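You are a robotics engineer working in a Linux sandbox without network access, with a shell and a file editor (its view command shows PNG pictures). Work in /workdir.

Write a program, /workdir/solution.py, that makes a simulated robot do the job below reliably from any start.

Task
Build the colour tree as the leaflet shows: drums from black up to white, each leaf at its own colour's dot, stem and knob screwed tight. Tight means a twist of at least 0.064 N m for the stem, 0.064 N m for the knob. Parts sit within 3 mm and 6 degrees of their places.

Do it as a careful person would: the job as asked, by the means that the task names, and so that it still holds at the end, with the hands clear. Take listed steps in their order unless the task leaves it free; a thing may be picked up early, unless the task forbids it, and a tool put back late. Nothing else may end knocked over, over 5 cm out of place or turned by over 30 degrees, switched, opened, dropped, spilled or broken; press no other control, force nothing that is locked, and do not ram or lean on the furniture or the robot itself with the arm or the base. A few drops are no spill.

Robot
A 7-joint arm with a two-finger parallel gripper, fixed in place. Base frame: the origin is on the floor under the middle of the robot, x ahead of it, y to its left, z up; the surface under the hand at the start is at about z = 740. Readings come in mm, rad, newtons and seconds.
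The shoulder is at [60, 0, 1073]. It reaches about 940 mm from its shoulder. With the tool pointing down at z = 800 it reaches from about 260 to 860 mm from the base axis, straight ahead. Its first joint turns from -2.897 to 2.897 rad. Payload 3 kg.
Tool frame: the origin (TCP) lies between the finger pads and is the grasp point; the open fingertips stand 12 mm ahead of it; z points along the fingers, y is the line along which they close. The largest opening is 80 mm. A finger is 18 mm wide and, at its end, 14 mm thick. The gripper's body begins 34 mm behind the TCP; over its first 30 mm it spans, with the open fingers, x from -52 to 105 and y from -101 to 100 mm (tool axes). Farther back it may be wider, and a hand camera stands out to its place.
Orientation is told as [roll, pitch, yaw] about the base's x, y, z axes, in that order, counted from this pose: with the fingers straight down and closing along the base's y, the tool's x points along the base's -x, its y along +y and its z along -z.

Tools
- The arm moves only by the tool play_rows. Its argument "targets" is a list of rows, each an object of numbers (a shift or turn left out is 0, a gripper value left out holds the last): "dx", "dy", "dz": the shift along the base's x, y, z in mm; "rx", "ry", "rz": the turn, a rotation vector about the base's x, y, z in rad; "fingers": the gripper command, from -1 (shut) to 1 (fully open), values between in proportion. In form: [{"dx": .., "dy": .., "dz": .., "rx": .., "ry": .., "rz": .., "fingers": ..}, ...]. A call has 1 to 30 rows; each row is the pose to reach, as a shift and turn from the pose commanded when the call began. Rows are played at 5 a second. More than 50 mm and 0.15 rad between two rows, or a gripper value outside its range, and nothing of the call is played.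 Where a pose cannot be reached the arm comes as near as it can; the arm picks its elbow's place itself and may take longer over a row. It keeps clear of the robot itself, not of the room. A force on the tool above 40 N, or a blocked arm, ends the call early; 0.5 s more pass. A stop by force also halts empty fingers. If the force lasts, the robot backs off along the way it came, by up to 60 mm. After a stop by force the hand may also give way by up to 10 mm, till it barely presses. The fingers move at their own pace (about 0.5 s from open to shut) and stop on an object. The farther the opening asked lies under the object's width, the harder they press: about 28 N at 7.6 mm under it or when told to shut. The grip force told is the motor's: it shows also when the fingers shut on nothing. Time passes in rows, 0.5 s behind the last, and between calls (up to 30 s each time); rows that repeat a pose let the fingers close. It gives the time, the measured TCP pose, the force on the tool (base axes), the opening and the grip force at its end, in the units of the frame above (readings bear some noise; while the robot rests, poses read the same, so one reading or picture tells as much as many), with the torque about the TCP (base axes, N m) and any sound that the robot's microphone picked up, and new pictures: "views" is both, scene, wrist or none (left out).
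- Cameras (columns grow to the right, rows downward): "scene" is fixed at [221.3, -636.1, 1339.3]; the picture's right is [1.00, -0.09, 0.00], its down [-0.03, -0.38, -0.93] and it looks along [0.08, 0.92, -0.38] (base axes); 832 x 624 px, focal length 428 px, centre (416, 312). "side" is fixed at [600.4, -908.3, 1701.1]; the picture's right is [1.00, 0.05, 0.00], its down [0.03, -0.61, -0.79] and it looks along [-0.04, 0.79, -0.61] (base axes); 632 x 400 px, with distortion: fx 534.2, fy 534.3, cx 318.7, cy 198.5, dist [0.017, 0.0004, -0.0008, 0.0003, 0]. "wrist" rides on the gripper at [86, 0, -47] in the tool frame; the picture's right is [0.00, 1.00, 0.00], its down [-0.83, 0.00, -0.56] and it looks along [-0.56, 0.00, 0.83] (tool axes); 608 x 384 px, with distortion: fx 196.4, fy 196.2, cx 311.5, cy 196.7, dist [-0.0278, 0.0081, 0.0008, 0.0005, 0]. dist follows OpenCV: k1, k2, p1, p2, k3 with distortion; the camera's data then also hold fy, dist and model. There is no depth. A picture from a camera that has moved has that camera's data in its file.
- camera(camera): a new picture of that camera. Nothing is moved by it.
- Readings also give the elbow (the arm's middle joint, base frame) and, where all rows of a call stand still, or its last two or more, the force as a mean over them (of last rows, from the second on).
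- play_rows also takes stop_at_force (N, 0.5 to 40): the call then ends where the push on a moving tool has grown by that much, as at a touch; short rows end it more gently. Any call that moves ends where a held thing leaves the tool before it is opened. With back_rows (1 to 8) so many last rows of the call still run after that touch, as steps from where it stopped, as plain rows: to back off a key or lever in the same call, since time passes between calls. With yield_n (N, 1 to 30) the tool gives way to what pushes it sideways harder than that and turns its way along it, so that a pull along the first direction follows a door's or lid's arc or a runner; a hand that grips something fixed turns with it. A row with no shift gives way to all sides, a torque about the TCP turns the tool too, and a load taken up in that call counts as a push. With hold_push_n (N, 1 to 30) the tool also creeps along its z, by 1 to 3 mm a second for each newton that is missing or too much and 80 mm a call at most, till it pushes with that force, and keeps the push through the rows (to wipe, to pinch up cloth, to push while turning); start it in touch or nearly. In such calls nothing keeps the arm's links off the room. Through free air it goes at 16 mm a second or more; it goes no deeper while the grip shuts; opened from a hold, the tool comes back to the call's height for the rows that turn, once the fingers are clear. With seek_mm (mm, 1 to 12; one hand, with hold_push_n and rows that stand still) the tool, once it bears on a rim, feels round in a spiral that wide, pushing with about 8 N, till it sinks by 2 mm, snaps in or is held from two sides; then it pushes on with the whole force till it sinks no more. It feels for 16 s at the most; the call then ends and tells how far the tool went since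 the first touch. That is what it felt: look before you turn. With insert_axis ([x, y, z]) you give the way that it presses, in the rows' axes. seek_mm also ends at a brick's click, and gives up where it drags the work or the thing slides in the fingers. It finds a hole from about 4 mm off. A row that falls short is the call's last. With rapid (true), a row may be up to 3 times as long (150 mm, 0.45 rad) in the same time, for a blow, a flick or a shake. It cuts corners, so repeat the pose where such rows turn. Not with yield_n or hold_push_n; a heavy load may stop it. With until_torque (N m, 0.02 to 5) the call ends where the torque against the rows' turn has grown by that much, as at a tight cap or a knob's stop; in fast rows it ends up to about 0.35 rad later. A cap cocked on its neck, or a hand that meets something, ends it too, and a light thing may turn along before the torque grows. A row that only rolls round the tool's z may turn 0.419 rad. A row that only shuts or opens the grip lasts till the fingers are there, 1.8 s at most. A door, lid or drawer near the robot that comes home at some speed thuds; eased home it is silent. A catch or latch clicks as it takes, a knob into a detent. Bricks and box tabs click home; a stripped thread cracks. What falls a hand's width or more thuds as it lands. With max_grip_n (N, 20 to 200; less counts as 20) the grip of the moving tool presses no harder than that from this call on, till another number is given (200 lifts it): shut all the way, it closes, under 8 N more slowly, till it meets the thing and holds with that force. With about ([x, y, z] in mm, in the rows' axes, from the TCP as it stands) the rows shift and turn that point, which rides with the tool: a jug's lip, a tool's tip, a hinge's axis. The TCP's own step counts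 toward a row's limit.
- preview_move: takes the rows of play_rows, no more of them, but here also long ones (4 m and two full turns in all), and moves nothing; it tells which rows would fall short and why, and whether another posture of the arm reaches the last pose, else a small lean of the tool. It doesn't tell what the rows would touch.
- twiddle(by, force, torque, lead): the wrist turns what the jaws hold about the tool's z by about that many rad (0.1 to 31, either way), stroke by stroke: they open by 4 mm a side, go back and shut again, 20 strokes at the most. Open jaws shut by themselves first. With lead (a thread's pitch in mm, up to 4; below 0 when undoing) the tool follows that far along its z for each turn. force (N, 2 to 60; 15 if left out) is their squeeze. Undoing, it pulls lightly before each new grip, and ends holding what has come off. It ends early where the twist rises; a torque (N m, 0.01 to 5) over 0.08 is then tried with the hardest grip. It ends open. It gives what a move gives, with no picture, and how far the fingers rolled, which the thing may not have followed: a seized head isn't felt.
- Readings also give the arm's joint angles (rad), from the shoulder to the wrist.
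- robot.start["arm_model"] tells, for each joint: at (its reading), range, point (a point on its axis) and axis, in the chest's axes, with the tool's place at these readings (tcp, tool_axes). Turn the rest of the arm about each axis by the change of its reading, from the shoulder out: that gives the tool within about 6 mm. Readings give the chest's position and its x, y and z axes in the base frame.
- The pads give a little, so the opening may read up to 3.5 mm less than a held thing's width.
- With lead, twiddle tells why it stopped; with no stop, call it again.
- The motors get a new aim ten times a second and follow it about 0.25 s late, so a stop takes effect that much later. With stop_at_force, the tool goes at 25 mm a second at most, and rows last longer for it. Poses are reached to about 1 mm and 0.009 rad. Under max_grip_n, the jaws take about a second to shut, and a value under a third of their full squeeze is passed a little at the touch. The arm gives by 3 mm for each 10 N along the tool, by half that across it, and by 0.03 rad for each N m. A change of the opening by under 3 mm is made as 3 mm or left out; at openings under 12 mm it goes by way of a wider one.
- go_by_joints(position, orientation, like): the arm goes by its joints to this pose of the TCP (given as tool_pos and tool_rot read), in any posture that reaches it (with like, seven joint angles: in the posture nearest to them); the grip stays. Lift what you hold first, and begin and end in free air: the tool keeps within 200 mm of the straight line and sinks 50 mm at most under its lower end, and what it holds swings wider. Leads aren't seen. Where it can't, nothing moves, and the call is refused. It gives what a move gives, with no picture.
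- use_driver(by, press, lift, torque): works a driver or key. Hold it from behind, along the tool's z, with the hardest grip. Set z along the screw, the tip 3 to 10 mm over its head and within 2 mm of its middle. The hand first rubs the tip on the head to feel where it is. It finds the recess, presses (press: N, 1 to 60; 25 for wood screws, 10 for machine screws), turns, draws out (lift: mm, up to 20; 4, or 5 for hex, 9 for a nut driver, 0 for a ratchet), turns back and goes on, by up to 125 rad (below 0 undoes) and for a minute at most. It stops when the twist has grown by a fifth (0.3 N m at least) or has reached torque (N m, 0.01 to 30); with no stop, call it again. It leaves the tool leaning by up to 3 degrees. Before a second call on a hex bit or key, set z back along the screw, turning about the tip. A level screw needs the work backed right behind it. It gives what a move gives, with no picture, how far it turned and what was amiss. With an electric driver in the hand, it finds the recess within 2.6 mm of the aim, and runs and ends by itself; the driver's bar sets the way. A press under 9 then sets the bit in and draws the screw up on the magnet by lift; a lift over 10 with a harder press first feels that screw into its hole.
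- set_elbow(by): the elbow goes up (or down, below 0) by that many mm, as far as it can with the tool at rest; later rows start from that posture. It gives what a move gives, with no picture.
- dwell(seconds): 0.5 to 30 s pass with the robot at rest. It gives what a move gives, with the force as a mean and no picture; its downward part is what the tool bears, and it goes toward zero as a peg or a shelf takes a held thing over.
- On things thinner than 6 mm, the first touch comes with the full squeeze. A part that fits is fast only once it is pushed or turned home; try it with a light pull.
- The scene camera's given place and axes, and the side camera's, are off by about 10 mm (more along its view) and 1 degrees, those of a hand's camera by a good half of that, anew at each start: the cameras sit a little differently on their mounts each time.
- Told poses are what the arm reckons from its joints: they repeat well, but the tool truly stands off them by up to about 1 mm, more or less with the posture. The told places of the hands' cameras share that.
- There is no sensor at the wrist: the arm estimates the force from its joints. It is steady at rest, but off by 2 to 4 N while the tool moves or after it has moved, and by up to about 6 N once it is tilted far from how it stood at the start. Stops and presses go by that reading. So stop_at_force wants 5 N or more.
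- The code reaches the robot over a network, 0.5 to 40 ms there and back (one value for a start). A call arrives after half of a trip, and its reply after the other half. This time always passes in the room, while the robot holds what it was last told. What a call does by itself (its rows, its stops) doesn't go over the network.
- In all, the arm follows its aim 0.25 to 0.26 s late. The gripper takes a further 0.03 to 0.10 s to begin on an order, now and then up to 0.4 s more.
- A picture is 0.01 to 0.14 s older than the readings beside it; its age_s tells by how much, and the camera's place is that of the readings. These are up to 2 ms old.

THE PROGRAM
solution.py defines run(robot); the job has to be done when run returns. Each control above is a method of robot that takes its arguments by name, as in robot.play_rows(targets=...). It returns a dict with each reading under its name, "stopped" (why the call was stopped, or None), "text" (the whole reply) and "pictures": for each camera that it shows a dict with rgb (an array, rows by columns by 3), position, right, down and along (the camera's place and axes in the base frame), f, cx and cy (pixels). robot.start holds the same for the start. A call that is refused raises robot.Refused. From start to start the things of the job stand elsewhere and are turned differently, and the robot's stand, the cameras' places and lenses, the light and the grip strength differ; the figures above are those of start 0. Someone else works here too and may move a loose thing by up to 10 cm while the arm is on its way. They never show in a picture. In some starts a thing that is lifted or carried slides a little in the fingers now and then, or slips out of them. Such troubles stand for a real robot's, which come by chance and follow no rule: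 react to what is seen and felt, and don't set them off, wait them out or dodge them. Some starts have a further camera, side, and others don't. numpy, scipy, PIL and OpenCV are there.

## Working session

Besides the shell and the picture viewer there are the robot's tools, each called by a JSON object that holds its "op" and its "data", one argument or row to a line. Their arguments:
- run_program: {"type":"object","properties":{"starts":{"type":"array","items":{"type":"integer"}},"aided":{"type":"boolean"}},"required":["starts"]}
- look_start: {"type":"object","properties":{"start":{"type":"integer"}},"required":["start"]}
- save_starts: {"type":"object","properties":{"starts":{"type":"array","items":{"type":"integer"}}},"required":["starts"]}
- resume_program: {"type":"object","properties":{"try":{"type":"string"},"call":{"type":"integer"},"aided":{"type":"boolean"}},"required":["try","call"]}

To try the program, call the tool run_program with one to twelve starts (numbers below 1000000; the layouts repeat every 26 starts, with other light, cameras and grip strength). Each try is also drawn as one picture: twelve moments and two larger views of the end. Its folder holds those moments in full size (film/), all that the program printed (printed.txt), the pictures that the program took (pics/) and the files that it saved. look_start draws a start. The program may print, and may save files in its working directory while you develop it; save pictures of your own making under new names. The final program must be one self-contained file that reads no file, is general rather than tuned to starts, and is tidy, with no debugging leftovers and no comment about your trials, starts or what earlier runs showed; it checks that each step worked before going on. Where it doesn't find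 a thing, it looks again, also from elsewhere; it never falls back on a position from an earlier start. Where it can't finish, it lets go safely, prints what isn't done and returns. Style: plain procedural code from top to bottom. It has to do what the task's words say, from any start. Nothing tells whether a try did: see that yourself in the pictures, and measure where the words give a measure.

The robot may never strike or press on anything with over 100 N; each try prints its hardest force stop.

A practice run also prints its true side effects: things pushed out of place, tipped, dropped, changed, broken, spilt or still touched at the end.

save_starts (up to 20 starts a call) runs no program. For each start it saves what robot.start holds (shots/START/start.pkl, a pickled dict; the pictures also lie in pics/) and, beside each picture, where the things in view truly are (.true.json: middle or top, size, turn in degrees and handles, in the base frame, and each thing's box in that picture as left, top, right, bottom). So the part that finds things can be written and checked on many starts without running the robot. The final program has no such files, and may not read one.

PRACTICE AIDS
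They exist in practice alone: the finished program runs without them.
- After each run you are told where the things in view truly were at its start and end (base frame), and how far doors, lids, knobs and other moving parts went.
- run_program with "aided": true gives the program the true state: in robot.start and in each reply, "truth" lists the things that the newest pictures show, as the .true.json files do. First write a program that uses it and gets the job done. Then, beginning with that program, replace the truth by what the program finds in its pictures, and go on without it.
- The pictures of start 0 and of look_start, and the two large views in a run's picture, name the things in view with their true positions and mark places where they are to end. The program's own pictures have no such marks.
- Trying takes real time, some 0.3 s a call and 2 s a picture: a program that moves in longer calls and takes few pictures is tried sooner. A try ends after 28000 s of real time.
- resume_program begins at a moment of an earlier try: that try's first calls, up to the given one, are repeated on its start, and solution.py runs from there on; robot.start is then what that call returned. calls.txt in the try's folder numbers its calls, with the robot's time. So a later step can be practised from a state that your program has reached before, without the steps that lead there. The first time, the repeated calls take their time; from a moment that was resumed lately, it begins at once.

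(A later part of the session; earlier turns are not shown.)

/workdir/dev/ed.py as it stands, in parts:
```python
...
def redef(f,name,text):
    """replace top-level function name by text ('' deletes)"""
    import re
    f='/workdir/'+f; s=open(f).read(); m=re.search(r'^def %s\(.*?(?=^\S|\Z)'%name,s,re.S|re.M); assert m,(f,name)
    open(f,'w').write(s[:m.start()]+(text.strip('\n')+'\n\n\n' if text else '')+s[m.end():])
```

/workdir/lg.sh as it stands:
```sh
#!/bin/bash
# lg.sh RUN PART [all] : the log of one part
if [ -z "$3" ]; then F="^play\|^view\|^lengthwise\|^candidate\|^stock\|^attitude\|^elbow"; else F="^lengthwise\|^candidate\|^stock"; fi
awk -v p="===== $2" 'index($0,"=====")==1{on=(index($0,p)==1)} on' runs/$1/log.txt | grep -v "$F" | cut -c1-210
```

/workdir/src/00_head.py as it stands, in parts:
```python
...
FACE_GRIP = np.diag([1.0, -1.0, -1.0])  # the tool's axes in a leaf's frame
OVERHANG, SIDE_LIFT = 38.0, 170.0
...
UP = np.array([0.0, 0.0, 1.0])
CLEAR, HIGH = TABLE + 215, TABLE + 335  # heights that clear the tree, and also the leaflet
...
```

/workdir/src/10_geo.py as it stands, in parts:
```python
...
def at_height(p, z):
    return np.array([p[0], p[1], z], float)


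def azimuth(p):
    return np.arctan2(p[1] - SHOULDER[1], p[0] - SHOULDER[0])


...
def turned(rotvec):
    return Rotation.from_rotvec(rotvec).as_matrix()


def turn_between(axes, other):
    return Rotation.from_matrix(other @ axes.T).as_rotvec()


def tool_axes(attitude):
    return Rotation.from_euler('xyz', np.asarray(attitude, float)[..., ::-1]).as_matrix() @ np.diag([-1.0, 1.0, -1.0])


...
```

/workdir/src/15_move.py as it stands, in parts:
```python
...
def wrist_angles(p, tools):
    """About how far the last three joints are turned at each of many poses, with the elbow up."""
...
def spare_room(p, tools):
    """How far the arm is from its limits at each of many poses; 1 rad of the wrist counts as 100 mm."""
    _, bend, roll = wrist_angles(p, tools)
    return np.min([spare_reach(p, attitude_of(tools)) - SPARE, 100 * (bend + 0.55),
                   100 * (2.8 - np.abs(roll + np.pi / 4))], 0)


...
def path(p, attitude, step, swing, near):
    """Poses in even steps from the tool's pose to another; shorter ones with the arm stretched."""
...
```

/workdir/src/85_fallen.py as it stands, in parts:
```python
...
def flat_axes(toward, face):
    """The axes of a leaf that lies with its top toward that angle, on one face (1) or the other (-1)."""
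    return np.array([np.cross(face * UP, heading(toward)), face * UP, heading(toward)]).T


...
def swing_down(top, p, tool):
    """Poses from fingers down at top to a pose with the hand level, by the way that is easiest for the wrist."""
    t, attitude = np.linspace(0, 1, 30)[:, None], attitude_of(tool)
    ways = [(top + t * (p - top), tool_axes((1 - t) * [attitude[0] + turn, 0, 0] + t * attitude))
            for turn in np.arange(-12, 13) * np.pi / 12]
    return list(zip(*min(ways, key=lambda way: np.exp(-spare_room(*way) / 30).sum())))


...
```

```bash
cd /workdir; for r in runs/034_* runs/036_*; do echo $r; grep -B4 "^side" $r/log.txt | grep -v "^short" | awk 'NR%6==1 || /^side/' | cut -c1-170; done | head -90; ./lg.sh 036_start8 lime all | grep -v "^view\|^true" | cut -c1-180 | grep -A12 "^flat" | tail -42
```

```text
runs/034_start11
play [ 547.  -153.3 1074.9] [-0.234  0.002  0.   ] err [ 0.109  0.403 -0.1  ] F [0.1, 0.5, 1.6] 30.4  t 899.5 q3 -0.063
side [0.522 0.155 0.8  ] 3.4 [-0.66, 0.929, 0.04, 2.054, 1.726, 1.513, 1.719]
runs/034_start2
play [ 436.2 -110.5 1074.4] [-0.194 -0.004 -0.003] err [ 0.855 -0.388 -0.6  ] F [0.3, 0.1, 0.2] 30.2  t 722.7 q3 0.028
side [0.16  0.973 0.3  ] 3.6 [-0.777, 0.853, 0.058, 2.358, 1.632, 1.531, 1.499]
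play [ 448.7 -125.  1075.2] [-0.218  0.    -0.003] err [ 0.192 -0.293  0.2  ] F [0.1, -0.7, 0.4] 30.0  t 952.2 q3 -0.103
side [ 0.032 -0.172  1.   ] 3.6 [-0.771, 0.86, 0.045, 2.311, 1.625, 1.538, 1.538]
play [ 585.8 -262.7 1074.7] [-0.393  0.    -0.005] err [ 0.464  0.233 -0.3  ] F [-0.1, 1.1, -0.1] 30.5  t 1195.7 q3 -0.075
side [0.09  0.068 0.4  ] 3.6 [-0.791, 1.058, 0.056, 1.73, 1.58, 1.515, -1.215]
play [ 585.7 -264.  1075. ] [-0.398  0.     0.002] err [0.08  0.164 0.   ] F [2.5, -0.2, 0.0] 29.7  t 1467.0 q3 -0.208
side [ 0.295 -0.39   0.7  ] 3.6 [-0.778, 1.059, 0.04, 1.724, 1.585, 1.524, -1.213]
runs/034_start4
play [ 472.4 -150.6 1075.1] [-0.26   0.    -0.005] err [-0.037 -0.15   0.1  ] F [1.8, -0.8, -0.7] 29.8  t 668.2 q3 -0.08
side [0.03  0.443 0.3  ] 3.6 [-0.78, 0.883, 0.049, 2.218, 1.606, 1.532, -1.529]
play [ 434.5 -110.9 1075. ] [-0.194 -0.002 -0.004] err [0.631 0.01  0.   ] F [-2.1, 1.3, 0.1] 29.6  t 923.5 q3 -0.202
side [0.08  0.622 0.6  ] 3.4 [-0.775, 0.85, 0.051, 2.36, 1.623, 1.532, 1.501]
play [ 476.1 -153.3 1074.5] [-0.266  0.     0.002] err [ 0.007 -0.011 -0.5  ] F [-0.8, -1.5, 0.3] 29.8  t 1166.3 q3 -0.082
side [ 0.188 -0.224  0.5  ] 3.6 [-0.777, 0.885, 0.047, 2.211, 1.623, 1.534, 1.613]
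play [ 473.4 -147.  1075. ] [-0.253 -0.002 -0.002] err [0.122 0.28  0.   ] F [2.7, 1.2, 1.5] 29.6  t 1702.2 q3 -0.093
side [ 0.144 -0.081  0.3  ] 3.4 [-0.775, 0.881, 0.051, 2.224, 1.618, 1.531, -1.539]
play [ 437.  -113.5 1075.1] [-0.199 -0.005  0.001] err [0.101 0.124 0.1  ] F [0.6, -1.2, 1.5] 29.8  t 1965.7 q3 -0.284
side [ 0.051 -0.36   0.1  ] 3.4 [-0.771, 0.853, 0.047, 2.349, 1.628, 1.536, -1.632]
runs/034_start5
play [ 498.3  -34.5 1074.7] [-0.009  0.002 -0.003] err [ 0.088  0.39  -0.3  ] F [0.5, -0.1, -0.7] 29.8  t 690.5 q3 -0.075
side [-0.089  0.027  0.6  ] 3.4 [-0.557, 0.862, 0.103, 2.32, 1.864, 1.504, 1.511]
runs/034_start7
play [ 693.2 -150.  1075.4] [-0.178  0.002 -0.002] err [-0.118 -0.242  0.4  ] F [0.5, -0.8, -1.8] 29.6  t 1035.7 q3 -0.3
side [0.524 0.477 0.4  ] 3.6 [-0.504, 1.107, 0.061, 1.618, 1.834, 1.4, -1.183]
runs/034_start9
play [ 507.6   28.7 1074.5] [ 0.119  0.002 -0.002] err [-0.341  0.13  -0.5  ] F [2.0, 0.4, 0.8] 30.1  t 921.7 q3 -0.065
side [-0.094  0.244  1.3  ] 3.7 [-0.351, 0.855, 0.075, 2.351, 2.054, 1.552, -1.653]
play [ 531.9    6.7 1074.9] [ 0.073 -0.005  0.002] err [ 0.159 -0.25  -0.1  ] F [1.3, 1.6, 0.9] 29.5  t 1253.5 q3 -0.148
side [0.065 0.112 0.6  ] 3.7 [-0.454, 0.874, 0.138, 2.281, 2.011, 1.478, 1.517]
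play [ 686.8 -146.9 1075.1] [-0.173  0.002 -0.003] err [-0.155 -0.014  0.1  ] F [1.4, 0.6, 1.1] 30.4  t 1549.7 q3 -0.122
side [ 0.321 -0.919  0.4  ] 3.7 [-0.513, 1.101, 0.065, 1.63, 1.803, 1.408, -1.182]
play [ 507.7   29.4 1074.7] [0.134 0.007 0.004] err [ 0.334 -0.452 -0.3  ] F [0.6, 0.5, -0.1] 29.8  t 1878.2 q3 -0.065
side [-0.191  0.236  0.5  ] 3.7 [-0.33, 0.853, 0.059, 2.353, 2.058, 1.56, -1.649]
runs/036_start0
runs/036_start13
play [-113.6  600.6  912.9] [ 2.361 -0.005 -1.573] err [-0.437 -0.158  0.9  ] F [-2.1, -1.7, 0.1] 29.5  t 687.5 q3 0.304
side [-0.331  0.32   0.4  ] 3.6 [1.892, 1.098, 0.349, 1.759, -1.96, 1.758, 1.178]
play [-118.5  605.6  912.3] [ 5.492 -0.002  1.576] err [-0.275  0.062  0.3  ] F [-3.2, -2.6, -0.5] 30.0  t 1101.9 q3 0.323
side [-0.213  0.184  0.7  ] 3.6 [1.909, 1.105, 0.335, 1.733, -1.95, 1.747, -1.976]
play [562.5 -72.4 911.7] [-0.782 -0.003  1.571] err [ 0.381  0.404 -0.3  ] F [-2.6, -2.4, -0.4] 29.5  t 1471.6 q3 -0.103
side [-0.286  0.055  0.6  ] 3.6 [-0.49, 0.895, -0.096, 2.182, 1.81, 1.63, -1.491]
play [541.5 -51.6 912.1] [-0.783  0.     1.567] err [-0.133 -0.649  0.1  ] F [-2.4, -1.6, 1.1] 30.0  t 1722.0 q3 -0.223
side [ 0.481 -0.279  0.8  ] 3.6 [-0.353, 0.885, -0.201, 2.265, 1.878, 1.714, -1.518]
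play [-118.   606.3  912.1] [5.493 0.003 1.573] err [0.009 0.468 0.1  ] F [-1.4, -2.3, 0.8] 30.0  t 1963.2 q3 0.318
side [0.203 0.059 0.4  ] 3.6 [1.915, 1.103, 0.33, 1.733, -1.943, 1.74, -1.979]
runs/036_start17
runs/036_start3
play [ 603.8 -121.4  912.7] [-0.796  0.002  1.569] err [ 0.652 -0.467  0.7  ] F [-1.7, -1.4, 3.2] 30.0  t 678.6 q3 -0.187
side [-0.087 -0.844  0.2  ] 3.5 [-0.466, 0.956, -0.159, 2.012, 1.827, 1.653, -1.365]
runs/036_start6
runs/036_start8
play [553.7  75.3 911.5] [-0.773 -0.002  1.574] err [ 0.517 -0.839 -0.5  ] F [-1.1, 1.4, 1.6] 30.0  t 987.8 q3 -0.047
side [0.285 0.475 0.6  ] 3.4 [-0.19, 0.853, -0.056, 2.356, 2.114, 1.642, -1.607]
play [637.8  -8.7 911.8] [-0.768 -0.004  1.574] err [ 0.123  0.399 -0.2  ] F [-0.9, 0.5, 1.3] 30.0  t 1323.3 q3 0.099
side [-0.1    0.301  0.3  ] 3.4 [-0.452, 0.93, 0.068, 2.056, 1.915, 1.464, -1.44]
play [595.3  69.4 791.6] [0.786 0.    0.004] err [-0.039  0.135 -0.4  ] F [-1.6, -1.1, -0.5] 62.7  t 1797.2 q3 0.115
play [595.   68.6 767.3] [ 0.784  0.    -0.003] err [-0.339 -0.665  0.3  ] F [-2.4, -1.6, -1.1] 62.7  t 1798.7 q3 0.094
play [595.1  69.8 756.7] [ 0.784  0.    -0.003] err [-0.239  0.535  0.7  ] F [-0.9, -1.1, -0.2] 62.7  t 1800.0 q3 0.089
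play [595.4  69.7 752.5] [ 0.782 -0.002 -0.002] err [0.061 0.435 2.5  ] F [-1.2, -0.2, 3.2] 63.1  t 1802.1 q3 0.091
reached [0.061 0.435 0.5  ] [-1.2, -0.2, 3.2]
gripped 49.8 51.0
play [595.3  69.3 778. ] [ 0.789 -0.003 -0.002] err [-0.039  0.035  0.   ] F [-1.2, -1.3, -1.8] 49.8  t 1805.0 q3 0.108
play [594.8  68.5 898.3] [ 0.787 -0.002  0.   ] err [-0.5 -0.8  0.3] F [-1.3, -3.4, -0.8] 49.8  t 1806.7 q3 0.162
--
flat [612.498  61.799 742.   ] [ 1.303 -0.184  0.001] 0.423
play [ 650.2   75.3 1074.2] [0.128 0.251 0.002] err [-0.3  0.  -0.8] F [-0.5, -2.5, -0.1] 79.8  t 1827.0 q3 0.108
play [ 614.2   71.7 1074.3] [ 1.056  0.004 -0.002] err [-0.346 -0.014 -0.7  ] F [-1.7, -2.8, 0.6] 79.8  t 1829.1 q3 0.155
play [ 614.6   71.9 1075.3] [ 1.058  0.002 -0.003] err [0.054 0.186 0.3  ] F [-1.9, -2.4, 0.0] 30.0  t 1830.2 q3 0.155
play [589.2  44.5 926.9] [ 2.26  -0.003 -1.424] err [ 2.727  1.279 14.9  ] F [-1.6, -0.6, 2.7] 30.0  t 1837.0 q3 1.237
play [ 588.8   45.1 1075.8] [ 2.26  -0.005 -1.419] err [-0.4  0.6  0.8] F [-0.9, -1.4, 0.9] 30.0  t 1838.3 q3 1.485
play [ 687.7   68.1 1075.4] [ 3.213  0.    -0.003] err [ 0.14  -0.231  0.4  ] F [-0.2, -2.1, 0.4] 30.0  t 1842.6 q3 1.604
play [ 687.1   67.7 1156.5] [ 3.213  0.002 -0.005] err [-0.6   -0.4    0.499] F [-0.6, -2.5, 0.1] 30.0  t 1843.5 q3 1.653
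elbow [-0.211  0.236  0.363  1.559 -0.079  1.363 -3.053] [ 686.9   67.9 1156.7] [ 3.211  0.    -0.005] 1846.3
play [ 687.6   68.  1074.3] [3.22  0.005 0.   ] err [ 0.04  -0.331 -0.7  ] F [-0.6, -3.0, -0.6] 79.8  t 1847.7 q3 0.358
play [ 636.4  -18.9 1075.2] [ 2.01   0.002 -0.002] err [-0.025  0.604  0.2  ] F [-0.9, -1.7, 0.7] 79.8  t 1850.2 q3 0.215
play [ 636.5  -19.1 1074.7] [2.014 0.004 0.   ] err [ 0.075  0.404 -0.3  ] F [-0.7, -1.4, 0.6] 79.8  t 1851.3 q3 0.215
play [ 536.2   -4.2 1074.9] [ 0.815 -0.002  0.   ] err [ 0.17  -0.528 -0.1  ] F [-1.1, -1.4, -0.6] 79.8  t 1853.9 q3 0.23
--
flat [612.346  61.726 742.   ] [-0.08   0.219  0.007] 0.417
grip 16.498 (array([-42.5,  10. ,  73. ]), array([ 0.79301677, -0.        , -0.        ]), (np.float64(51.0), 1))
play [ 650.7   73.8 1075.4] [0.124 0.244 0.003] err [-0.3 -0.6  0.4] F [0.6, -3.0, 0.4] 79.8  t 1876.1 q3 0.152
play [ 596.3   69.1 1074.6] [ 0.796  0.    -0.002] err [ 0.627  0.076 -0.4  ] F [-0.5, -2.5, -1.1] 79.8  t 1877.8 q3 0.178
play [595.7  69.6 955.3] [ 0.791  0.    -0.002] err [0.027 0.576 0.3  ] F [-0.8, -1.2, -0.4] 62.7  t 1879.3 q3 0.175
play [595.   69.  791.9] [ 0.789  0.002 -0.002] err [-0.673 -0.024 -0.1  ] F [0.9, -2.6, -0.5] 62.7  t 1881.6 q3 0.119
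play [595.9  69.2 767. ] [ 0.791  0.    -0.003] err [0.227 0.176 0.   ] F [-0.2, -1.6, 0.2] 62.7  t 1883.1 q3 0.105
play [596.2  69.6 756.5] [ 0.791  0.    -0.002] err [0.527 0.576 0.5  ] F [-1.3, -1.5, 0.7] 62.7  t 1884.4 q3 0.099
play [596.3  69.3 752.4] [ 0.791  0.    -0.002] err [0.627 0.276 2.4  ] F [-1.5, -1.1, 1.6] 62.7 stopped in row 8: the force on the tool changed by as much a t 1886.5 q3 0.098
play [596.3  69.4 752.4] [ 0.791  0.    -0.002] err [ 0.   0.1 -0.4] F [-1.6, -1.4, 1.1] 62.7  t 1887.2 q3 0.098
reached [0.627 0.376 0.4  ] [-1.6, -1.4, 1.1]
gripped 49.8 51.0
play [596.3  69.2 780.9] [ 0.791  0.    -0.002] err [ 0.   -0.14  0.26] F [-0.5, -0.6, 0.0] 49.8  t 1890.2 q3 0.115
--
flat [611.894  62.406 742.   ] [ 0.712  0.427 -0.   ] 0.431
play [ 650.4   74.9 1074.9] [0.127 0.248 0.   ] err [ 0.1  0.3 -0.1] F [-0.9, -0.1, -0.5] 79.8  t 1912.8 q3 0.113
play [ 614.2   71.8 1074.9] [1.056 0.    0.002] err [ 0.243 -0.518 -0.1  ] F [-1.0, -1.8, 0.2] 79.8  t 1914.9 q3 0.161
play [ 613.4   72.4 1075. ] [1.055 0.    0.002] err [-0.557  0.082  0.   ] F [-0.8, -1.7, 0.3] 30.0  t 1916.0 q3 0.161
play [588.7  45.2 928. ] [ 2.258 -0.003 -1.424] err [ 2.86   1.332 16.   ] F [-1.5, 0.1, 2.5] 30.0  t 1922.8 q3 1.241
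```

```bash
cd /workdir/dev; cat > g9.py <<'EOF'
import lib
from lib import *
lib.trace=lambda *a:None
np.set_printoptions(precision=2,suppress=True,linewidth=200)
def swing2(top,p,tool):
    t=np.linspace(0,1,24)[:,None]
    down=tool_axes(np.array([azimuth(top)-wrist_angles(p[None],tool[None])[2][0],0,0]))
    return top+t*(p-top), turned(t*turn_between(down,tool))@down
for p in [(517,-60),(575,40),(660,-150),(420,-130),(560,-290),(-130,590),(-30,480),(100,560),(-250,600)]:
  for face in (1,-1):
    p3=np.array([*p,742.]); tool=flat_axes(np.pi/4+np.pi,face)@FACE_GRIP
    top=at_height(p3+60*tool[:,2],HIGH); end=p3+20*tool[:,2]+SIDE_LIFT*UP
    P,T=swing2(top,end,tool)
    q=np.array(wrist_angles(P,T))
    print(p,face,'q5',q[0,::6],q[0,-1:],'q6',q[1,::6],q[1,-1:],'q7',q[2,::6],q[2,-1:],'spare',spare_room(P,T).min().round(),'maxstep',np.abs(np.diff(q)).max().round(2),np.linalg.norm(turn_between(T[0],T[1])).round(3))
EOF
python3 g9.py; head -30 lib.py; cat ../src/10_geo.py | head -60
```

```text
(517, -60) 1 q5 [0.   0.48 0.95 1.4 ] [1.78] q6 [1.06 1.13 1.21 1.35] [1.5] q7 [1.82 1.82 1.8  1.79] [1.82] spare 19.0 maxstep 0.08 0.104
(517, -60) -1 q5 [0.   0.48 0.95 1.4 ] [1.78] q6 [1.06 1.13 1.21 1.35] [1.5] q7 [-1.32 -1.32 -1.34 -1.35] [-1.32] spare 161.0 maxstep 0.08 0.104
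(575, 40) 1 q5 [0.   0.52 1.06 1.62] [2.09] q6 [1.09 1.1  1.13 1.24] [1.41] q7 [1.82 1.85 1.83 1.79] [1.82] spare 16.0 maxstep 0.1 0.11
(575, 40) -1 q5 [0.   0.52 1.06 1.62] [2.09] q6 [1.09 1.1  1.13 1.24] [1.41] q7 [-1.32 -1.29 -1.31 -1.35] [-1.32] spare 164.0 maxstep 0.1 0.11
(660, -150) 1 q5 [0.   0.45 0.91 1.37] [1.75] q6 [1.19 1.22 1.25 1.33] [1.45] q7 [2.07 2.1  2.09 2.07] [2.07] spare -8.0 maxstep 0.08 0.094
(660, -150) -1 q5 [0.   0.45 0.91 1.37] [1.75] q6 [1.19 1.22 1.25 1.33] [1.45] q7 [-1.07 -1.04 -1.05 -1.08] [-1.07] spare 96.0 maxstep 0.08 0.094
(420, -130) 1 q5 [0.   0.44 0.83 1.17] [1.45] q6 [1.07 1.17 1.31 1.45] [1.59] q7 [1.78 1.75 1.74 1.75] [1.78] spare 23.0 maxstep 0.08 0.101
(420, -130) -1 q5 [0.   0.44 0.83 1.17] [1.45] q6 [1.07 1.17 1.31 1.45] [1.59] q7 [-1.36 -1.39 -1.4  -1.39] [-1.36] spare 162.0 maxstep 0.08 0.101
(560, -290) 1 q5 [0.   0.42 0.8  1.16] [1.46] q6 [1.12 1.23 1.35 1.48] [1.61] q7 [2.09 2.07 2.06 2.07] [2.09] spare -8.0 maxstep 0.07 0.087
(560, -290) -1 q5 [0.   0.42 0.8  1.16] [1.46] q6 [1.12 1.23 1.35 1.48] [1.61] q7 [-1.05 -1.08 -1.08 -1.08] [-1.05] spare 143.0 maxstep 0.07 0.087
(-130, 590) 1 q5 [ 0.   -0.44 -0.88 -1.32] [-1.68] q6 [1.19 1.23 1.28 1.36] [1.48] q7 [1.05 1.03 1.03 1.05] [1.05] spare 96.0 maxstep 0.07 0.092
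(-130, 590) -1 q5 [ 0.   -0.44 -0.88 -1.32] [-1.68] q6 [1.19 1.23 1.28 1.36] [1.48] q7 [-2.09 -2.11 -2.11 -2.09] [-2.09] spare 98.0 maxstep 0.07 0.092
(-30, 480) 1 q5 [ 0.   -0.47 -0.93 -1.37] [-1.74] q6 [1.07 1.14 1.23 1.35] [1.5] q7 [1.27 1.27 1.29 1.3 ] [1.27] spare 72.0 maxstep 0.08 0.102
(-30, 480) -1 q5 [ 0.   -0.47 -0.93 -1.37] [-1.74] q6 [1.07 1.14 1.23 1.35] [1.5] q7 [-1.87 -1.87 -1.85 -1.85] [-1.87] spare 162.0 maxstep 0.08 0.102
(100, 560) 1 q5 [ 0.   -0.51 -1.05 -1.62] [-2.11] q6 [1.14 1.12 1.12 1.22] [1.37] q7 [1.27 1.22 1.24 1.29] [1.27] spare 72.0 maxstep 0.1 0.108
(100, 560) -1 q5 [ 0.   -0.51 -1.05 -1.62] [-2.11] q6 [1.14 1.12 1.12 1.22] [1.37] q7 [-1.87 -1.92 -1.9  -1.85] [-1.87] spare 137.0 maxstep 0.1 0.108
(-250, 600) 1 q5 [ 0.   -0.41 -0.82 -1.22] [-1.54] q6 [1.27 1.33 1.38 1.45] [1.55] q7 [0.89 0.88 0.88 0.9 ] [0.89] spare 53.0 maxstep 0.07 0.084
(-250, 600) -1 q5 [ 0.   -0.41 -0.82 -1.22] [-1.54] q6 [1.27 1.33 1.38 1.45] [1.55] q7 [-2.25 -2.26 -2.26 -2.25] [-2.25] spare 53.0 maxstep 0.07 0.084
import sys, glob, pickle, json, os, time
sys.path.insert(0,'/workdir/dev')
import numpy as np
from PIL import Image
from geo import sheet, truth
np.set_printoptions(suppress=True,precision=3,linewidth=200)
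def trace(*a): print(*[np.round(x,3) if isinstance(x,(np.ndarray,float,np.floating)) else x for x in a])
for _f in sorted(glob.glob('/workdir/src/[0-9]*.py')): exec(compile(open(_f).read(),_f,'exec'))
job.mount=np.zeros(7)
def save(im,path='/workdir/v/a.png',g=1.0,k=1):
    im=np.clip(np.asarray(im,float),0,255); im=(255*(im/255)**g).astype(np.uint8)
    if k!=1: im=cv2.resize(im,None,fx=k,fy=k,interpolation=cv2.INTER_CUBIC)
    Image.fromarray(im).save(path)
def loadv(f):
    d=pickle.load(open(f,'rb')); d['rgb']=d['rgb'].astype(np.float32); return SimpleNamespace(**d)
def loadrun(r):
    vs=[loadv(f) for f in sorted(glob.glob(f'/workdir/runs/{r}/view*.pkl'))]
    m=[v for v in vs if v.base is not None]
    if m: job.mount=np.r_[m[0].mount,0][:7]; job.base=m[0].base
    return vs
def show(vs,out='/workdir/v/a.png',cols=3,scale=1): sheet([(v.rgb if hasattr(v,'rgb') else v).clip(0,255).astype(np.uint8) for v in vs],out,cols,scale)
def table_colour(vs):
    ring=at_height(job.base,TABLE)+135*heading(np.arange(90)*np.pi/45)
    job.table_colour=np.median(np.concatenate([colours_at(v,ring)[in_sight(v,ring)] for v in vs[1:6]]),0)
def truth_of(vs):
    T={}
    for v in vs:
        for t in v.truth or []: T[t['name'].replace(' colour leaf','')]=t
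    return T
R10=sorted(r for r in os.listdir('/workdir/runs') if r[:3]=='010')
# ---------------------------------------------------------------- geometry and pictures

def wrap(angle):
    return (angle + np.pi) % (2 * np.pi) - np.pi


def heading(angle):
    """Level unit vector(s) at that angle."""
    return np.stack([np.cos(angle), np.sin(angle), np.zeros_like(angle)], -1)


def at_height(p, z):
    return np.array([p[0], p[1], z], float)


def azimuth(p):
    return np.arctan2(p[1] - SHOULDER[1], p[0] - SHOULDER[0])


def apart(p, q):
    return np.hypot(p[0] - q[0], p[1] - q[1])


def dot(a, b):
    return np.sum(a * b, -1)


def turned(rotvec):
    return Rotation.from_rotvec(rotvec).as_matrix()


def turn_between(axes, other):
    return Rotation.from_matrix(other @ axes.T).as_rotvec()


def tool_axes(attitude):
    return Rotation.from_euler('xyz', np.asarray(attitude, float)[..., ::-1]).as_matrix() @ np.diag([-1.0, 1.0, -1.0])


def attitude_of(axes):
    return Rotation.from_matrix(axes @ np.diag([-1.0, 1.0, -1.0])).as_euler('xyz')[..., ::-1]


def placed(pose, points):
    """Points given in the frame of a pose (origin, axes), as they lie in the room."""
    return pose[0] + np.asarray(points, float) @ pose[1].T


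def view_of(reply):
    """The wrist picture of a reply, with the camera's data and the tool's pose."""
    c = reply['pictures']['wrist']
    tcp, tool = np.array(reply['tool_pos'], float), tool_axes(np.array(reply['tool_rot'])[::-1])
    return SimpleNamespace(
        rgb=np.asarray(c['rgb'], np.float32), place=tcp + tool @ CAMERA_IN_TOOL,
        axes=np.array([c['right'], c['down'], c['along']], float),
        focal=np.array([c['f'], c.get('fy', c['f'])]), centre=np.array([c['cx'], c['cy']]),
        dist=np.array(c.get('dist', np.zeros(5)), float), tcp=tcp, tool=tool, opening=reply['opening'])


def camera_pose(view, mount=None):
```

```bash
cd /workdir; cat > /tmp/e.py <<'EOF'
import sys; sys.path.insert(0,'/workdir/dev')
from ed import *
redef('85_fallen.py','swing_down','''def swing_down(top, p, tool):
    """Poses from fingers down at top to a pose with the hand level, turning it about the forearm."""
    t = np.linspace(0, 1, 24)[:, None]
    down = tool_axes([azimuth(top) - wrist_angles(p[None], tool[None])[2][0], 0, 0])
    return list(zip(top + t * (p - top), turned(t * turn_between(down, tool)) @ down))
''')
EOF
cat dev/ed.py; python3 /tmp/e.py; ./lg.sh 036_start6 "mid grey" all | grep -v "^view" | cut -c1-200 | head -60
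```

```text
def sub(f,a,b,cnt=1):
    f='/workdir/'+f; s=open(f).read(); assert a in s,(f,a); open(f,'w').write(s.replace(a,b) if cnt==0 else s.replace(a,b,cnt))
def redef(f,name,text):
    """replace top-level function name by text ('' deletes)"""
    import re
    f='/workdir/'+f; s=open(f).read(); m=re.search(r'^def %s\(.*?(?=^\S|\Z)'%name,s,re.S|re.M); assert m,(f,name)
    open(f,'w').write(s[:m.start()]+(text.strip('\n')+'\n\n\n' if text else '')+s[m.end():])
===== mid grey drum 293.0
attitude [1.762 0.    0.   ] 30.0 85.466
play [162.4 502.6 954.8] [ 1.763  0.002 -0.002] err [-0.267  0.394 -0.2  ] F [1.5, -0.2, -0.5] 49.2  t 295.7 q3 0.229
play [162.9 502.6 954.8] [ 1.763  0.002 -0.002] err [ 0.233  0.394 -0.2  ] F [0.6, 0.6, 0.6] 79.9  t 296.8 q3 0.229
true mid grey drum [163.0, 502.0, 752.0] [  0.2   0.4 202.8] tilt 0 yaw -40.0 [740.0, 764.0]
sight mid grey drum [162.567 501.606 740.   ] [-0.1 -0.6  0. ] 0.372
play [162.8 501.5 791.2] [ 1.762 -0.003  0.   ] err [ 0.233 -0.106  0.2  ] F [1.3, 1.6, 0.3] 60.1  t 299.0 q3 0.108
true mid grey drum [230.0, 487.0, 752.0] [ 27.1 -63.2  39.1] tilt 0 yaw -42.0 [740.0, 764.0]
sight mid grey drum [164.967 502.706 740.   ] [2.4 1.1 0. ] 0.011
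play [ 162.4  501.1 1075.3] [ 1.764 -0.005 -0.002] err [-0.4 -0.4  0.3] F [0.5, 0.8, -0.9] 60.1  t 300.9 q3 0.208
play [ 421.9  250.7 1074.4] [0.607 0.12  0.007] err [ 0.37  -0.091 -0.6  ] F [0.2, 0.2, 0.0] 60.1  t 303.4 q3 -0.148
play [ 421.7  250.8 1075.6] [0.607 0.12  0.007] err [0.17  0.009 0.6  ] F [0.7, 0.4, 0.0] 79.9  t 304.6 q3 -0.148
true mid grey drum [230.0, 487.0, 752.0] [-16.2 301.1 326.1] tilt 0 yaw -42.0 [740.0, 764.0]
play [ 256.4  393.9 1075.2] [1.108 0.115 0.   ] err [-0.637  0.484  0.2  ] F [0.5, 0.1, 1.1] 79.9  t 306.4 q3 0.073
play [ 256.7  393.5 1075.2] [1.106 0.115 0.   ] err [-0.337  0.084  0.2  ] F [0.5, 0.1, 1.1] 79.9  t 307.5 q3 0.073
true mid grey drum [230.0, 487.0, 752.0] [-108.2   65.8  312.8] tilt 0 yaw -42.0 [740.0, 764.0]
play [  67.   519.7 1074.7] [ 1.553  0.126 -0.005] err [-0.444 -0.247 -0.3  ] F [0.8, -0.1, -0.1] 79.9  t 309.3 q3 0.335
elbow [ 1.222 -0.016  0.335  2.051  0.003  1.229  0.002] [  67.2  519.8 1074.5] [ 1.552  0.124 -0.002] 310.4
play [  67.3  519.8 1074.5] [ 1.552  0.124 -0.002] err [-0.144 -0.147 -0.5  ] F [0.8, -0.2, -0.1] 79.9  t 311.6 q3 0.335
true mid grey drum [230.0, 487.0, 752.0] [ -10.4 -162.6  324. ] tilt 0 yaw -42.0 [740.0, 764.0]
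play [ 293.   649.4 1075.7] [ 1.23   0.126 -0.002] err [ 0.089 -0.102  0.7  ] F [0.5, 0.3, 0.7] 79.9  t 313.3 q3 0.197
play [ 293.   649.1 1075.2] [1.231 0.117 0.   ] err [ 0.089 -0.402  0.2  ] F [-0.6, 0.5, 0.2] 79.9  t 314.7 q3 0.199
true mid grey drum [230.0, 487.0, 752.0] [134.9   5.4 341.3] tilt 0 yaw -42.0 [740.0, 764.0]
play [ 485.8  543.1 1075. ] [0.904 0.117 0.003] err [ 0.401 -0.164  0.   ] F [1.2, 1.0, 0.1] 79.9  t 316.4 q3 0.089
play [ 485.   543.2 1075.2] [0.904 0.117 0.002] err [-0.399 -0.064  0.2  ] F [0.8, 0.3, 0.1] 79.9  t 317.8 q3 0.089
true mid grey drum [230.0, 487.0, 752.0] [162.8 164.9 344.9] tilt 0 yaw -42.0 [740.0, 764.0]
play [ 717.7  207.8 1074.2] [ 0.305  0.122 -0.004] err [-0.147 -0.376 -0.8  ] F [0.4, 1.1, -0.2] 79.9  t 320.5 q3 -0.178
play [ 717.5  208.1 1074.6] [ 0.307  0.122 -0.001] err [-0.347 -0.076 -0.4  ] F [1.1, 0.9, 0.3] 79.9  t 321.9 q3 -0.176
true mid grey drum [230.0, 487.0, 752.0] [338.3 413.5 366.1] tilt 0 yaw -42.0 [740.0, 764.0]
play [ 750.    -9.6 1075.3] [-0.007  0.122  0.002] err [ 0.063 -0.272  0.3  ] F [0.1, 1.2, -0.8] 79.9  t 323.7 q3 -0.279
play [ 750.1   -8.7 1075.2] [-0.014  0.122  0.002] err [0.163 0.628 0.2  ] F [0.5, 1.0, -0.2] 79.9  t 325.1 q3 -0.279
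true mid grey drum [230.0, 487.0, 752.0] [483.7 487.6 385.9] tilt 0 yaw -42.0 [740.0, 764.0]
play [ 595.5 -162.  1075. ] [-0.293  0.117 -0.005] err [-0.55   0.021  0.   ] F [1.2, 1.1, -0.1] 79.9  t 326.8 q3 -0.417
elbow [-0.201  0.101 -0.094  1.909  0.003  1.251 -0.005] [ 595.6 -162.3 1074.5] [-0.291  0.119 -0.005] 328.3
play [ 596.3 -161.4 1075.5] [-0.291  0.119 -0.005] err [0.25  0.621 0.5  ] F [0.1, -0.2, 0.2] 79.9  t 329.5 q3 -0.094
true mid grey drum [230.0, 487.0, 752.0] [494.7 518.  382.4] tilt 0 yaw -42.0 [740.0, 764.0]
play [ 497.1   47.3 1075.1] [ 0.101  0.117 -0.005] err [-0.408  0.537  0.1  ] F [-0.6, 0.4, 0.0] 79.9  t 331.2 q3 0.176
play [ 497.4   46.8 1075. ] [0.103 0.117 0.007] err [-0.108  0.037  0.   ] F [0.0, 1.1, 0.6] 79.9  t 332.4 q3 0.171
true mid grey drum [230.0, 487.0, 752.0] [181.5 462.9 349.8] tilt 0 yaw -42.0 [740.0, 764.0]
attitude [0.712 0.    0.   ] 21.19 85.915
play [228.6 486.6 955. ] [ 0.714  0.003 -0.002] err [-1.033  0.349  0.   ] F [1.6, -0.3, 0.1] 79.9  t 355.9 q3 0.824
elbow [ 1.225  0.068  0.012  2.311 -0.003  0.771  0.527] [228.9 487.  954.7] [ 0.712  0.006 -0.005] 358.1
play [229.  485.7 955.2] [0.712 0.    0.002] err [-0.633 -0.551  0.2  ] F [1.4, -0.7, 0.4] 79.9  t 359.2 q3 0.012
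true mid grey drum [230.0, 487.0, 752.0] [ -1.6  -0.1 203.2] tilt 0 yaw -42.0 [740.0, 764.0]
sight mid grey drum [229.033 486.251 740.   ] [-0.6  0.   0. ] 0.413
play [229.3 485.6 791.3] [0.714 0.    0.002] err [ 0.267 -0.651  0.3  ] F [0.4, 0.0, -0.1] 60.1  t 361.4 q3 -0.002
true mid grey drum [230.0, 487.0, 752.0] [-1.4  0.5 39.3] tilt 0 yaw -42.0 [740.0, 764.0]
sight mid grey drum [228.933 486.351 740.   ] [-0.1  0.1  0. ] 0.293
play [228.2 486.3 781.6] [0.714 0.    0.002] err [-0.733 -0.051  0.6  ] F [0.8, -1.3, 1.0] 48.8  t 362.6 q3 0.0
play [229.3 487.  755.1] [0.714 0.    0.002] err [0.367 0.649 0.1  ] F [0.5, -0.7, 0.7] 48.8  t 364.8 q3 0.002
held mid grey drum [ 0.702 -0.    14.899] 39.3
play [229.4 487.1 779.8] [0.714 0.002 0.002] err [ 0.1  0.1 -0.1] F [0.7, -0.6, 0.9] 39.3  t 367.4 q3 0.002
play [229.9 487.2 914.5] [ 0.712 -0.003 -0.002] err [  0.5   0.1 -40.5] F [0.3, 0.3, 1.2] 0.0 stopped in row 4: the held thing left the tool; the commande t 368.6 q3 0.017
play [ 229.8  487.8 1075.2] [ 0.712 -0.002 -0.002] err [-0.1  0.6  0.2] F [1.0, -0.8, -0.4] 0.0  t 369.9 q3 0.047
play [ 421.8  250.2 1074.8] [0.609 0.121 0.009] err [ 0.27  -0.591 -0.2  ] F [0.1, 0.4, 0.1] 0.0  t 371.9 q3 -0.311
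elbow [ 0.595 -0.257  0.007  2.32   0.007  1.197 -0.009] [ 421.9  250.3 1074.9] [0.609 0.119 0.005] 373.2
play [ 421.9  250.3 1074.9] [0.609 0.119 0.005] err [ 0.37  -0.491 -0.1  ] F [0.4, 0.6, 0.4] 79.9  t 374.4 q3 0.007
true mid grey drum [180.0, 506.0, 752.0] [ 13.4 346.5 328.5] tilt 180 yaw 178.0 [740.0, 764.0]
play [ 257.3  393.8 1074.7] [1.105 0.124 0.   ] err [ 0.263  0.384 -0.3  ] F [1.4, 0.5, 0.3] 79.9  t 376.7 q3 0.258
play [ 257.3  393.8 1074.8] [1.105 0.124 0.   ] err [ 0.263  0.384 -0.2  ] F [1.4, 0.5, 0.2] 79.9  t 377.8 q3 0.258Traceback (most recent call last):
  File "/tmp/e.py", line 3, in <module>
    redef('85_fallen.py','swing_down','''def swing_down(top, p, tool):
    ~~~~~^^^^^^^^^^^^^^^^^^^^^^^^^^^^^^^^^^^^^^^^^^^^^^^^^^^^^^^^^^^^^
        """Poses from fingers down at top to a pose with the hand level, turning it about the forearm."""
        ^^^^^^^^^^^^^^^^^^^^^^^^^^^^^^^^^^^^^^^^^^^^^^^^^^^^^^^^^^^^^^^^^^^^^^^^^^^^^^^^^^^^^^^^^^^^^^^^^
    ...<2 lines>...
        return list(zip(top + t * (p - top), turned(t * turn_between(down, tool)) @ down))
        ^^^^^^^^^^^^^^^^^^^^^^^^^^^^^^^^^^^^^^^^^^^^^^^^^^^^^^^^^^^^^^^^^^^^^^^^^^^^^^^^^^
    ''')
    ^^^^
  File "/workdir/dev/ed.py", line 6, in redef
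    f='/workdir/'+f; s=open(f).read(); m=re.search(r'^def %s\(.*?(?=^\S|\Z)'%name,s,re.S|re.M); assert m,(f,name)
                       ~~~~^^^
FileNotFoundError: [Errno 2] No such file or directory: '/workdir/85_fallen.py'
```

```bash
cd /workdir; for r in 036_start17 036_start8 036_start13; do echo $r; grep -h -B3 "left the tool\|leaves the tool\|slip\|no longer\|held thing" runs/$r/log.txt | cut -c1-220; done | head -70
```

```text
036_start17
play [371.2 221.1 781.1] [1.01  0.002 0.002] err [ 0.211 -0.313  0.1  ] F [-1.8, 0.5, 0.4] 49.0  t 370.6 q3 0.119
play [371.5 221.3 755.3] [1.01  0.002 0.002] err [ 0.511 -0.113  0.3  ] F [-1.7, 0.6, 0.5] 49.0  t 372.8 q3 0.052
held white drum [ 0.146  0.    15.101] 39.8
play [371.5 221.2 780.2] [1.012 0.002 0.002] err [ 0.  -0.1  0.1] F [-0.5, 0.4, -0.3] 0.0 stopped in row 4: the held thing left the tool; the commande t 375.3 q3 0.117
--
play [385.4 184.2 901. ] [3.67  0.    0.002] err [-0.1 -0.4 -0.1] F [-2.2, 0.7, -2.2] 67.0  t 773.4 q3 -0.021
lay 10.697 True [516.201 -68.292 752.3  ] [0.783 0.    0.002]
play [ 385.4  183.7 1074.1] [3.67  0.    0.002] err [ 0.  -0.5 -0.9] F [-0.4, 1.2, -1.0] 67.0  t 776.7 q3 -0.031
play [ 509.9  -55.1 1075.4] [0.932 0.002 0.002] err [-6.301 13.192  0.4  ] F [0.0, 1.6, -1.9] 0.0 stopped in row 22: the held thing left the tool; the command t 781.7 q3 0.038
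036_start8
play [479.1 372.3 780.9] [ 1.124  0.002 -0.002] err [-0.168  0.148 -0.1  ] F [0.3, 0.0, -0.6] 49.0  t 289.6 q3 0.033
play [479.3 372.6 755.3] [ 1.124  0.002 -0.002] err [0.032 0.448 0.3  ] F [1.6, -0.2, -0.9] 49.0  t 291.7 q3 0.031
held mid grey drum [ 0.386 -0.    15.201] 38.8
play [479.7 372.7 780.2] [ 1.119 -0.007 -0.002] err [0.4 0.1 0. ] F [0.9, 0.4, 0.8] 0.0 stopped in row 4: the held thing left the tool; the commande t 295.0 q3 0.038
--
play [562.8 494.9 874.7] [-0.729  0.053  0.002] err [-0.203  0.329 -0.21 ] F [1.5, 0.2, -0.1] 62.7  t 633.3 q3 -0.052
reached [-0.272  0.399 -2.208] [1.5, 0.2, -0.1]
gripped 50.2 51.0
play [562.9 494.5 902.4] [-0.729  0.053  0.002] err [-0.103 -0.071 -0.51 ] F [0.8, -1.0, -0.2] 0.0 stopped in row 4: the held thing left the tool; the commande t 635.6 q3 -0.054
--
play [438.8 355.2 900.7] [2.622 0.    0.014] err [-0.4 -0.1  0. ] F [-0.6, 1.3, -1.7] 66.9  t 871.6 q3 0.18
lay -11.256 True [571.728  91.269 752.8  ] [-2.349  0.     0.007]
play [ 438.6  355.1 1075.4] [ 2.62  -0.002  0.014] err [-0.2 -0.1  0.4] F [-0.1, 0.0, -0.4] 66.9  t 875.1 q3 0.199
play [ 508.6  217.2 1075.3] [3.3   0.    0.007] err [-63.128 125.931   0.3  ] F [1.1, -1.5, 0.8] 0.0 stopped in row 6: the held thing left the tool; the commande t 876.9 q3 0.002
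036_start13
play [408.2 236.  752.6] [ 3.152 -0.002  0.   ] err [ 0.1 -0.1 -0.5] F [-0.1, -0.4, -0.4] 79.9  t 585.7 q3 -0.049
reached [-0.246 -0.092  0.6  ] [-0.1, -0.4, -0.4]
gripped 66.9 68.0
play [407.9 236.2 779.1] [ 3.152  0.004 -0.004] err [-0.24  0.14 -1.8 ] F [0.2, -0.3, -0.2] 0.0 stopped in row 4: the held thing left the tool; the commande t 588.2 q3 -0.077
```

```bash
cd /workdir; sed -i "s#redef('85_fallen.py'#redef('src/85_fallen.py'#" /tmp/e.py; python3 /tmp/e.py; ./lg.sh 036_start6 "mid grey" all | grep -v "^view" | cut -c1-200 | grep -A14 "^held" | tail -16; echo; for r in runs/0[1-3]*; do grep -H -B1 "left the tool" $r/log.txt 2>/dev/null| grep -v "^--" | sed 's/runs.//; s/.log.txt//' | awk '{print}' | cut -c1-75 | paste - - ; done | wc -l
```

```text
--
held mid grey drum [ 0.069 -0.    14.9  ] 38.9
play [180.  505.8 779.7] [ 1.728  0.    -0.004] err [ 0.3  0.3 -0.2] F [0.7, -0.1, -0.1] 38.9  t 445.3 q3 0.042
play [180.  505.1 954.8] [1.736 0.002 0.002] err [ 0.  -0.7 -0.2] F [0.4, 0.0, 0.8] 0.0 stopped in row 4: the held thing left the tool; the commande t 446.7 q3 0.103
play [ 179.2  504.6 1074.7] [1.736 0.002 0.002] err [-0.8 -0.5 -0.3] F [1.1, 0.4, -0.4] 0.0  t 447.8 q3 0.122
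play [ 422.3  250.5 1074.7] [0.607 0.122 0.004] err [ 0.77  -0.291 -0.3  ] F [1.0, 1.0, 0.7] 0.0  t 450.2 q3 -0.202
play [ 421.3  250.9 1075.1] [ 0.609  0.119 -0.003] err [-0.23   0.109  0.1  ] F [1.2, 0.9, 0.2] 79.9  t 451.3 q3 -0.199
true mid grey drum [-843.0, -859.0, 19.0] [1534.7 -183.4 1247.7] tilt 90 yaw 145.0 [-6.0, 44.0]
play [ 256.2  393.8 1075.3] [1.108 0.119 0.002] err [-0.837  0.384  0.3  ] F [0.3, -0.4, -0.4] 79.9  t 453.0 q3 0.059
play [ 256.7  393.9 1075.3] [1.107 0.117 0.004] err [-0.337  0.484  0.3  ] F [0.1, -0.4, -0.4] 79.9  t 454.2 q3 0.059
true mid grey drum [-843.0, -859.0, 19.0] [1478.2  418.1 1239. ] tilt 90 yaw 145.0 [-6.0, 44.0]
play [  68.3  519.7 1075.2] [ 1.555  0.119 -0.007] err [ 0.856 -0.247  0.2  ] F [0.9, -0.1, 0.4] 79.9  t 456.7 q3 0.321
elbow [ 1.234 -0.019  0.323  2.056 -0.002  1.222  0.   ] [  68.3  519.7 1075.2] [ 1.555  0.119 -0.007] 458.5
play [  67.3  519.5 1075.2] [1.555 0.119 0.002] err [-0.144 -0.447  0.2  ] F [1.7, 0.7, 0.1] 79.9  t 459.7 q3 0.321
true mid grey drum [-843.0, -859.0, 19.0] [1257.5  886.  1215.8] tilt 90 yaw 145.0 [-6.0, 44.0]
play [ 293.3  649.2 1074.7] [1.223 0.121 0.003] err [ 0.389 -0.302 -0.3  ] F [1.0, 0.3, 0.3] 79.9  t 461.4 q3 0.187

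34
```

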